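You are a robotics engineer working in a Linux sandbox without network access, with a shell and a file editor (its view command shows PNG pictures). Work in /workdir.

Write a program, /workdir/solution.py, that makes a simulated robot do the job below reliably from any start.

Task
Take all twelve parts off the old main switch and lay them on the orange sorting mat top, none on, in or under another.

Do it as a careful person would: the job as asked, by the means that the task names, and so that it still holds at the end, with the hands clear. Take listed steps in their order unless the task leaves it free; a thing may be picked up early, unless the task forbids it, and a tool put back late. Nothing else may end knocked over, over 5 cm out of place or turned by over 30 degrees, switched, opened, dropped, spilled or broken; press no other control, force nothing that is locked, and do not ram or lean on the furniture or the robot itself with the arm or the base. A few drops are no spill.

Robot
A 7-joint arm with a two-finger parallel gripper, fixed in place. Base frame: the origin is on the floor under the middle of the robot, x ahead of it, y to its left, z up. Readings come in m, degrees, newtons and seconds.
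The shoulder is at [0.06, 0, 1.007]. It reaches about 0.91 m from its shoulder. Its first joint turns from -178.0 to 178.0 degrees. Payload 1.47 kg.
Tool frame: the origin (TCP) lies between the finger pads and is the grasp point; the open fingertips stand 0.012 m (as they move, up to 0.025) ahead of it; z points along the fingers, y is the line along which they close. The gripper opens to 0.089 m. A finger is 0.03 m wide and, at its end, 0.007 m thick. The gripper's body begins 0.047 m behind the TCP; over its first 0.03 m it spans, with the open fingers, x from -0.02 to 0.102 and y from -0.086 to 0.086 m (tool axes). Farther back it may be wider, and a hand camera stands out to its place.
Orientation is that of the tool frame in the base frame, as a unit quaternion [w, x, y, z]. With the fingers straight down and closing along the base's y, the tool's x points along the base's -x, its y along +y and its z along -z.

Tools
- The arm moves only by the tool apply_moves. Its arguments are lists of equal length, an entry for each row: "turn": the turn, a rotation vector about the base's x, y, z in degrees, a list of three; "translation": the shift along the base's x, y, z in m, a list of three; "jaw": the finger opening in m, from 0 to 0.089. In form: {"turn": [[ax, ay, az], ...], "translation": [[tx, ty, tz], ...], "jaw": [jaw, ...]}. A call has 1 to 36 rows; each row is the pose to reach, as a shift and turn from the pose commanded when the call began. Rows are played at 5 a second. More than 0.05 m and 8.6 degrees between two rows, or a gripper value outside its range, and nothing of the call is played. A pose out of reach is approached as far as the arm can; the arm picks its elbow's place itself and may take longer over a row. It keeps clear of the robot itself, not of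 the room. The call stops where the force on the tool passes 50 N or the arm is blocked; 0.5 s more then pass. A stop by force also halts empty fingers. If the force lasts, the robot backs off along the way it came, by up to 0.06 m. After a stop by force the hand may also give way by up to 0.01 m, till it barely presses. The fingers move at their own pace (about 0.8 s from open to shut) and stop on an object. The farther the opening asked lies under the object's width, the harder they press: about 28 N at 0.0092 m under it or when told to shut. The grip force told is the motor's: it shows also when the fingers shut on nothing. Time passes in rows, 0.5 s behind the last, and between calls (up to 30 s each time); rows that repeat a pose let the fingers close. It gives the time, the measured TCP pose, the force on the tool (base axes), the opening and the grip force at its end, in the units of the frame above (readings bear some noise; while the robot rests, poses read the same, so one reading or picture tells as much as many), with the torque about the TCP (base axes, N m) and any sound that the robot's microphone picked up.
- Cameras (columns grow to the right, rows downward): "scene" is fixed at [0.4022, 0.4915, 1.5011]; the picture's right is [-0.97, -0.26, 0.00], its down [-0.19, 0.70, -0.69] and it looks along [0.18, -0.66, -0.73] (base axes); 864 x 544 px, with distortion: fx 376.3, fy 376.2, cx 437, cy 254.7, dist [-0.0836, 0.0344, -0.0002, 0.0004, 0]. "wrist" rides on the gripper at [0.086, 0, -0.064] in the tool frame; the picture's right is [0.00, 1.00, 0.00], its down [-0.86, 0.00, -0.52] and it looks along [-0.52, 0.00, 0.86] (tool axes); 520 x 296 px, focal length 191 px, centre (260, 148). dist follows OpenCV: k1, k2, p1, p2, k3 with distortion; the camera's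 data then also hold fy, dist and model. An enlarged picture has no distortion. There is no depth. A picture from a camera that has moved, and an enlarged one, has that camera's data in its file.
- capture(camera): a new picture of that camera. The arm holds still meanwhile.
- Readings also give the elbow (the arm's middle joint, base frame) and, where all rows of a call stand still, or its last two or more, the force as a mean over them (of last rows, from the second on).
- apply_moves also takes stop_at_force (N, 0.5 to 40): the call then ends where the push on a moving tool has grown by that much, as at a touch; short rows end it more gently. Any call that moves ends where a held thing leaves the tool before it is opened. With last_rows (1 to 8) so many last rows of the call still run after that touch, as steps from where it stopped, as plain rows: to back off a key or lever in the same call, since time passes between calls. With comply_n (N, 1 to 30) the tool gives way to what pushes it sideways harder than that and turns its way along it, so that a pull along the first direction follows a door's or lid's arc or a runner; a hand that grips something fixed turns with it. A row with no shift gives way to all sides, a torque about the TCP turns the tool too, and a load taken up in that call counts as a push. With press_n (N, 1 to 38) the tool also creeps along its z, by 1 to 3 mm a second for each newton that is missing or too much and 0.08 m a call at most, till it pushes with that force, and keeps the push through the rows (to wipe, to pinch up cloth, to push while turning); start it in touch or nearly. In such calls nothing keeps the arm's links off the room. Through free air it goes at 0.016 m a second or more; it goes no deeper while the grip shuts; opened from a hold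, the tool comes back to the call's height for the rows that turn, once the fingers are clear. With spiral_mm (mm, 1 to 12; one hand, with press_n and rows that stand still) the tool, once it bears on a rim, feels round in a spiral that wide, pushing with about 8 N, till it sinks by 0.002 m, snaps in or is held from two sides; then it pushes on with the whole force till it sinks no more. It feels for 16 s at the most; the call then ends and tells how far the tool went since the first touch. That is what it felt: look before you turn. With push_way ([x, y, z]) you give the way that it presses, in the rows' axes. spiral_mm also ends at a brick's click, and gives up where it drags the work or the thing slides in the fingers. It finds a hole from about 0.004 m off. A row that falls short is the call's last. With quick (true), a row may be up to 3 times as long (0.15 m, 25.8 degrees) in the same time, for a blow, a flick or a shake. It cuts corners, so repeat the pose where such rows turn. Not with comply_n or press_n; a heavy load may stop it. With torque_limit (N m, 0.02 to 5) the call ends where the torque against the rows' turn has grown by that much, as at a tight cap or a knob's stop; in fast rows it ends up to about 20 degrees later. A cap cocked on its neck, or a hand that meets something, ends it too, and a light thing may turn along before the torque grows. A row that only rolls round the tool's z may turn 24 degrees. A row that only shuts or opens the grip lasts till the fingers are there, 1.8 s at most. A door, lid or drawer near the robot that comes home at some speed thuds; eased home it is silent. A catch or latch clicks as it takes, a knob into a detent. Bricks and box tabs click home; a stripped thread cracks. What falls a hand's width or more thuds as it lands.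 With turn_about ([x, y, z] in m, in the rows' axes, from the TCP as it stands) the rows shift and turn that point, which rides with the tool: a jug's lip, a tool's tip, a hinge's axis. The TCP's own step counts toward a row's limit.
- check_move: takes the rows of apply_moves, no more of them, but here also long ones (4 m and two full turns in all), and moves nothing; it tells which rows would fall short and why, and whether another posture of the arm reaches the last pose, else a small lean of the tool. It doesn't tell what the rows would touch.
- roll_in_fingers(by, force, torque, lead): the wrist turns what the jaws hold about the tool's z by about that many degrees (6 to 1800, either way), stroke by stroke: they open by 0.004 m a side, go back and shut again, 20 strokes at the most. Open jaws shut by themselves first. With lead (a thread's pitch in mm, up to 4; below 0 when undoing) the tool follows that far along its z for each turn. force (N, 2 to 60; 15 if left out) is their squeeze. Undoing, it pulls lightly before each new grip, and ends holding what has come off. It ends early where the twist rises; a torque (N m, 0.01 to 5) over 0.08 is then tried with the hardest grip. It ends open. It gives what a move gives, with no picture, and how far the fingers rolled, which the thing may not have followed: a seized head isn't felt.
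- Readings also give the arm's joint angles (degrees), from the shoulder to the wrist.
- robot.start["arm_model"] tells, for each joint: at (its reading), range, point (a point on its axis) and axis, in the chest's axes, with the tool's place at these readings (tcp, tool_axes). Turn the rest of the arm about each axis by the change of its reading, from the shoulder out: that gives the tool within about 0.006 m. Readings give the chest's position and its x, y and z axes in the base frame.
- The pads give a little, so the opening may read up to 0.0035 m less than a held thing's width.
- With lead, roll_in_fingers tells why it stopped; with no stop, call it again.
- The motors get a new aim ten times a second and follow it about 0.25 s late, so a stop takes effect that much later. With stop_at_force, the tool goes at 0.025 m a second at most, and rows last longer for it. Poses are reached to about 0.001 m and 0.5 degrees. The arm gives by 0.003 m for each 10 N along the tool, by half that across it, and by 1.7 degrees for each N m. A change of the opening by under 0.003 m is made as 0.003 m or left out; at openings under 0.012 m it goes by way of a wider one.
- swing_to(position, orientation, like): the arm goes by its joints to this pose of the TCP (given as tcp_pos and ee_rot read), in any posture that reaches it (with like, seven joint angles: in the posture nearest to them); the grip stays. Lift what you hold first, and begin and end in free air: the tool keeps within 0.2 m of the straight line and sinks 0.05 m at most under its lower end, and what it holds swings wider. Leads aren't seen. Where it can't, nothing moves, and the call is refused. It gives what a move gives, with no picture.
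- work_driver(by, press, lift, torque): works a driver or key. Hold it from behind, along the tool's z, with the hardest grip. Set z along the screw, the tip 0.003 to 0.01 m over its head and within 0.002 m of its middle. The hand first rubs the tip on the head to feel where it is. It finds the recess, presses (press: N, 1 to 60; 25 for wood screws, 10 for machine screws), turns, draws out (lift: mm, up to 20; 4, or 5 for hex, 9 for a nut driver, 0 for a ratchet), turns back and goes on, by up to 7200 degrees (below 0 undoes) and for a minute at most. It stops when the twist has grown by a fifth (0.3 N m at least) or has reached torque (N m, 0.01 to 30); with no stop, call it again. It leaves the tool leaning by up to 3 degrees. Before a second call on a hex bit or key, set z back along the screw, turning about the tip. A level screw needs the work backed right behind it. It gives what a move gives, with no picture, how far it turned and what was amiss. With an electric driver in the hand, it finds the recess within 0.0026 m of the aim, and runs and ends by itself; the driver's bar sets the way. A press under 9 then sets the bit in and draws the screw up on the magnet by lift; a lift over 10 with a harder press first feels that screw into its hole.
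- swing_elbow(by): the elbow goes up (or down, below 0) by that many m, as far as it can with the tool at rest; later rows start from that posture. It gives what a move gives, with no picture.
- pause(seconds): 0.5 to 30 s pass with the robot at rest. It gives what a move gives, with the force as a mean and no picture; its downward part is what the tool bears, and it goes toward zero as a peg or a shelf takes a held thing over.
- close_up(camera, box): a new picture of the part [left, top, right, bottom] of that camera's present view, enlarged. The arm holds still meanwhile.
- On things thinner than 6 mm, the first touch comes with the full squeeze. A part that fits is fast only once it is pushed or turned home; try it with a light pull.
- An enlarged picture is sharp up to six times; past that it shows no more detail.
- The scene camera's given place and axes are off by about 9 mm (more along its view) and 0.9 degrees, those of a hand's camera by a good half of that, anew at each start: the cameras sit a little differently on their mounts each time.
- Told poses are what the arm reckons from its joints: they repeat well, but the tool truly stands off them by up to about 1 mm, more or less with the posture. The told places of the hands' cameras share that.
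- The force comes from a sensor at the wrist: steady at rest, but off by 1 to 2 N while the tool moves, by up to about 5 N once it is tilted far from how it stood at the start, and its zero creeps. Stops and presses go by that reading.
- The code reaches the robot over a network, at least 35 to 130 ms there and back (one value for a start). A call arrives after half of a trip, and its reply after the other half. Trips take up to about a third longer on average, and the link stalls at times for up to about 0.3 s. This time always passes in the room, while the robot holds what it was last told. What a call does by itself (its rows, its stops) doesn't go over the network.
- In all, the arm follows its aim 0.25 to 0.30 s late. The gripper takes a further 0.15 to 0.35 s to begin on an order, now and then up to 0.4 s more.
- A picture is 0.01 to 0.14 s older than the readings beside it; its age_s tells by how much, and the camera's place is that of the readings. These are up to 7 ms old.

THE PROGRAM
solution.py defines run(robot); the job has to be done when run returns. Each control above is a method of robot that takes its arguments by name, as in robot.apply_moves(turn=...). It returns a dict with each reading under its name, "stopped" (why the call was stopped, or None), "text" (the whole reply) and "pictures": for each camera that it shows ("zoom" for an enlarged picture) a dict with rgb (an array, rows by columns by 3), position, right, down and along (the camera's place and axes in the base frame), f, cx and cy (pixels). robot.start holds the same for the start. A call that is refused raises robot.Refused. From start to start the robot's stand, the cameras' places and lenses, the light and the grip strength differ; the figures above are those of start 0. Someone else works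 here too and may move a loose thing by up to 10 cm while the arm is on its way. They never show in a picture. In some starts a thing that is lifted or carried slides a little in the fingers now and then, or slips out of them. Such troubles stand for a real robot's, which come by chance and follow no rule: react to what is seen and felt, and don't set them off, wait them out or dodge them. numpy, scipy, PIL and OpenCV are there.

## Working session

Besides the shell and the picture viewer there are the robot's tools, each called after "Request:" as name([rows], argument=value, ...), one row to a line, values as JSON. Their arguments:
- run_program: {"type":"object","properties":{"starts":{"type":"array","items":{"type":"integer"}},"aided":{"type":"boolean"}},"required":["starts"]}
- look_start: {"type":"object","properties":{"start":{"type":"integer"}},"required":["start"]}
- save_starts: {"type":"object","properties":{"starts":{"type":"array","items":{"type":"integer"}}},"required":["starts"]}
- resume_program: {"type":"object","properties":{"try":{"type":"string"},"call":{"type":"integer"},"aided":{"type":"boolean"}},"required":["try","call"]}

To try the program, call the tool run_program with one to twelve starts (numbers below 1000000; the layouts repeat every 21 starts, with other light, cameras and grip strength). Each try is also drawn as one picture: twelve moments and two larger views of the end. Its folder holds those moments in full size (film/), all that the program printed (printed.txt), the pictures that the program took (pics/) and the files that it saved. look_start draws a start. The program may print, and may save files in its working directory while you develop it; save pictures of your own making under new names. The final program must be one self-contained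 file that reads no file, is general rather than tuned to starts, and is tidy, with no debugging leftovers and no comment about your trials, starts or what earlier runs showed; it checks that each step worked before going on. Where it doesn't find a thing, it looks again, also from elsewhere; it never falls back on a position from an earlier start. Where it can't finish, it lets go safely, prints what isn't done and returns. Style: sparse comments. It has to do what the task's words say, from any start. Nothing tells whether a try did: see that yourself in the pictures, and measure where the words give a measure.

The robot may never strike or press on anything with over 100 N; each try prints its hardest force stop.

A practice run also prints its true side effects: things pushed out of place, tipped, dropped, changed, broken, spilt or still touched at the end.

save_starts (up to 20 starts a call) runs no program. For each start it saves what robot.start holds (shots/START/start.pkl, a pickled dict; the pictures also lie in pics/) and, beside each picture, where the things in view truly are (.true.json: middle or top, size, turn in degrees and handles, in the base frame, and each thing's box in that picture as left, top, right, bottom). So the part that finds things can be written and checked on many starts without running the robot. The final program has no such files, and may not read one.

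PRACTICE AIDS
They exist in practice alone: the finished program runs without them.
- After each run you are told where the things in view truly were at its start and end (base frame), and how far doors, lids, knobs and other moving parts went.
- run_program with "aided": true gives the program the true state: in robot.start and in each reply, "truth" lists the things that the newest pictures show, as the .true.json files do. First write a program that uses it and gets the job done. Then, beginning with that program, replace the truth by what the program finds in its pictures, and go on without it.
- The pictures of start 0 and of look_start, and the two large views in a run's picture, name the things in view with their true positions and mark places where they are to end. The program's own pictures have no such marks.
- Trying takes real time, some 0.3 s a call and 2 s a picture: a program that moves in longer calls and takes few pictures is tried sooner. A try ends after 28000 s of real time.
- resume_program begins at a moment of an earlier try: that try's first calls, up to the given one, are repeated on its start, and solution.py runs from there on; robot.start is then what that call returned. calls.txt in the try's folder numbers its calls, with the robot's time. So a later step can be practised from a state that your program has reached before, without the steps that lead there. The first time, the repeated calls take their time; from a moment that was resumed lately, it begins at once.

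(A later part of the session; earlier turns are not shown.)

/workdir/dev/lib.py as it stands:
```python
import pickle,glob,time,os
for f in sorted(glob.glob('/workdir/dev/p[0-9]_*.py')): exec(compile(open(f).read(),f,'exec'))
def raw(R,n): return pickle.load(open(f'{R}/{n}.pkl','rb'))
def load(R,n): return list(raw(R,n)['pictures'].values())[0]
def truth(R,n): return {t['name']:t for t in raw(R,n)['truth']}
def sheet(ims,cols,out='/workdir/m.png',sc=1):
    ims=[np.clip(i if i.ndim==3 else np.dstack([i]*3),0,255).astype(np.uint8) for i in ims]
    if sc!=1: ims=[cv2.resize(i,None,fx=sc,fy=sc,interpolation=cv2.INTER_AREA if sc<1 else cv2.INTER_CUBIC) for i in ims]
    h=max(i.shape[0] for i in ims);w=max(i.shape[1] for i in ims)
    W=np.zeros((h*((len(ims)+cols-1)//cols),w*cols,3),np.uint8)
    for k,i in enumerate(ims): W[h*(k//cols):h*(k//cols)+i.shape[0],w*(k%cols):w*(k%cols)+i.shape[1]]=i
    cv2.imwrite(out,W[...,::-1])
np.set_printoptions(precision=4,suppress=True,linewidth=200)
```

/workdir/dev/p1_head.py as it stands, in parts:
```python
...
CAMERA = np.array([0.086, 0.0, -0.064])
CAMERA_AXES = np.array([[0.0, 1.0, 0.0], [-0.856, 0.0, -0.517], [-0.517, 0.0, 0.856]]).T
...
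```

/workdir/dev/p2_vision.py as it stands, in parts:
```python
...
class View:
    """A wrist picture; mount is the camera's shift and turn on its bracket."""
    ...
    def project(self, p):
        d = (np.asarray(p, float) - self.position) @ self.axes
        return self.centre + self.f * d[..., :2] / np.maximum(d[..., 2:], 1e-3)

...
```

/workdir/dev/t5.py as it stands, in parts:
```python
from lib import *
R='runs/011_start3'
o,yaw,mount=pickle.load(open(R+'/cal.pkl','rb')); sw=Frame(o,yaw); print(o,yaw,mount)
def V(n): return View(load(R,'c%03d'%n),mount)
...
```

View /workdir/m.png

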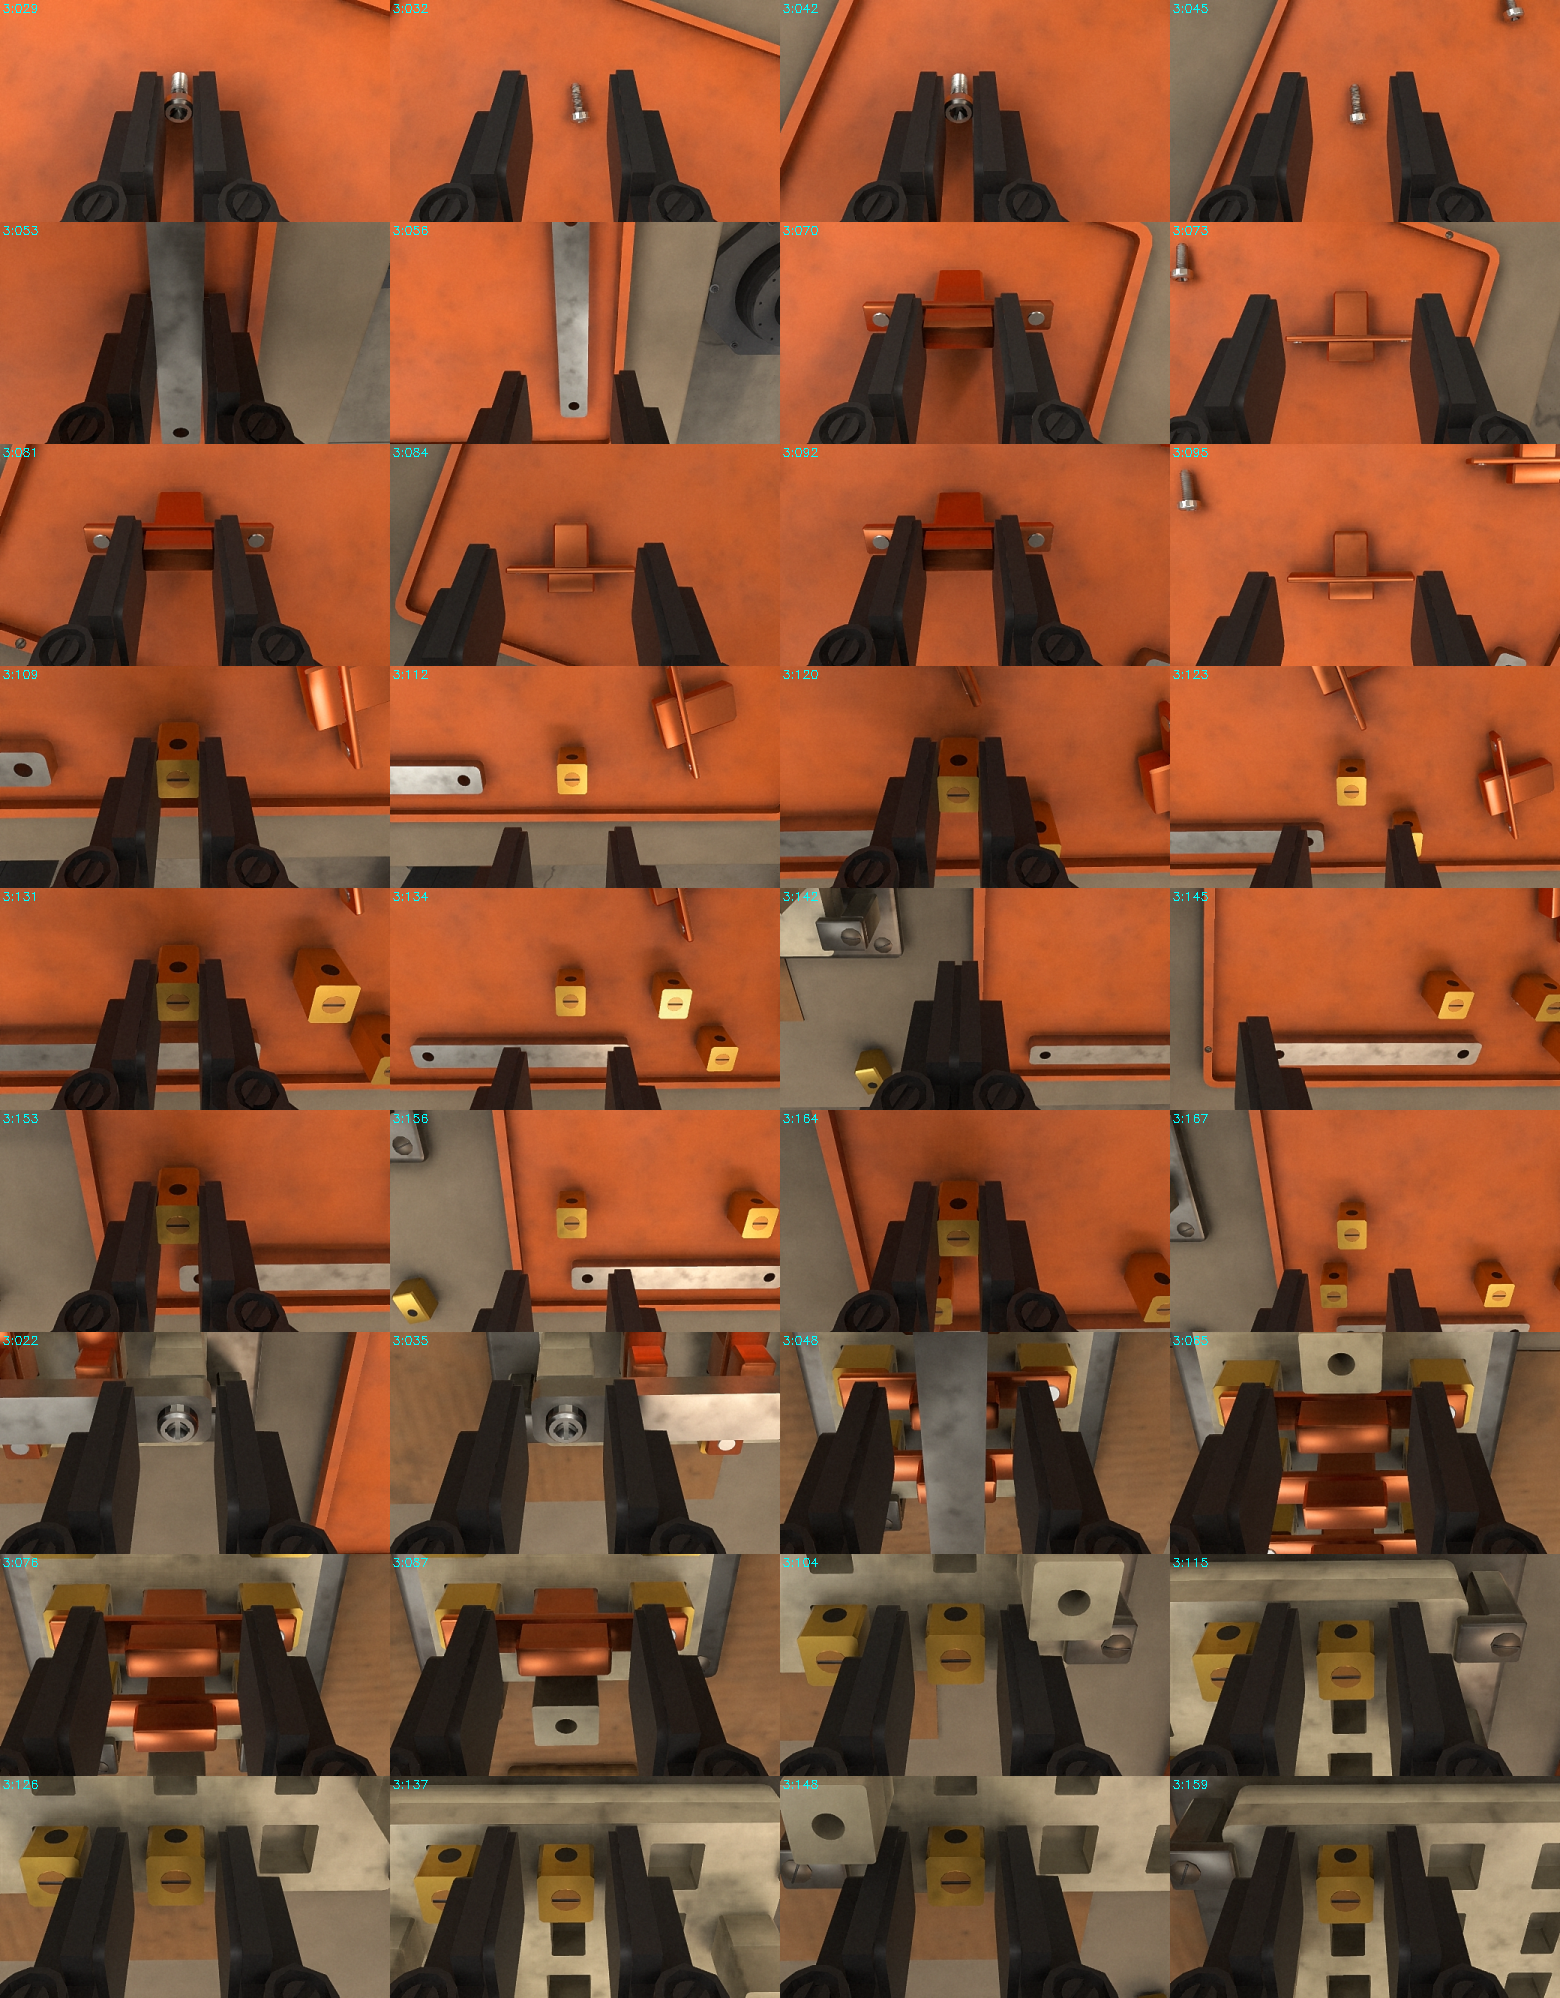

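```bash
cd /workdir; for s in 1 3; do grep "put apply {" runs/011_start$s/log.txt | awk '{print $1,$9,$15}' | tr '\n' ' '; echo; done; cat > dev/t6.py <<'EOF'
from lib import *
R='runs/011_start3'
o,yaw,mount=pickle.load(open(R+'/cal.pkl','rb'))
ims=[]
for n in (142,70):
    pic=load(R,'c%03d'%n); v=View(pic,mount); v0=View(pic,np.zeros(6))
    Rt=v0.axes@CAMERA_AXES.T; p=v0.position-Rt@CAMERA
    y,z=np.meshgrid(np.arange(-50,50,0.2),np.arange(35,-30,-0.2))
    P=p+np.stack([0*y+15,y,z],-1)@Rt.T/1e3
    im=cv2.remap(v.rgb,v.project(P).astype(np.float32),None,cv2.INTER_LINEAR); im=(255*(im/255.)**0.6).astype(np.uint8)
    for k in range(-50,50,10): cv2.line(im,((k+50)*5,0),((k+50)*5,400),(0,255,255),1); cv2.putText(im,str(k),((k+50)*5,10),0,0.35,(255,255,255))
    for k in range(30,-30,-10): cv2.line(im,(0,(35-k)*5),(500,(35-k)*5),(0,255,255),1); cv2.putText(im,str(k),(0,(35-k)*5),0,0.35,(255,255,255))
    ims.append(im)
sheet(ims,2,sc=1.4)
st=pickle.load(open('shots/3/start.pkl','rb')); c=st['pictures']['wrist']; print({k:v for k,v in c.items() if k!='rgb'}, st['tcp_pos'], st['ee_rot'])
EOF
python3 dev/t6.py
```

```text
#28 0.7866] 0.0104 #41 0.7873] 0.0104 #52 0.7804] 0.016 #69 0.7974] 0.024 #80 0.7933] 0.0 #91 0.8375] 0.0 #108 0.7785] 0.0 #119 0.7785] 0.0 #130 0.7936] 0.0141 #141 0.7783] 0.0 #152 0.7931] 0.0141 #163 0.7948] 0.0141 
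#28 0.7865] 0.0104 #41 0.7869] 0.0104 #52 0.7823] 0.016 #69 0.7977] 0.0241 #80 0.8026] 0.0241 #91 0.8057] 0.0241 #108 0.7935] 0.014 #119 0.7932] 0.014 #130 0.793] 0.014 #141 0.8336] 0.0 #152 0.7918] 0.014 #163 0.793] 0.014 
{'position': array([0.3556, 0.1618, 1.0938]), 'right': array([0.0002, 1.    , 0.0001]), 'down': array([ 0.856 , -0.0002,  0.517 ]), 'along': array([ 0.517 , -0.0001, -0.856 ]), 'f': 191.3, 'cx': 260.0, 'cy': 148.0, 'age_s': 0.042} [0.443, 0.1615, 1.0298] [0.0, -0.001, 1.0, 0.001]
```

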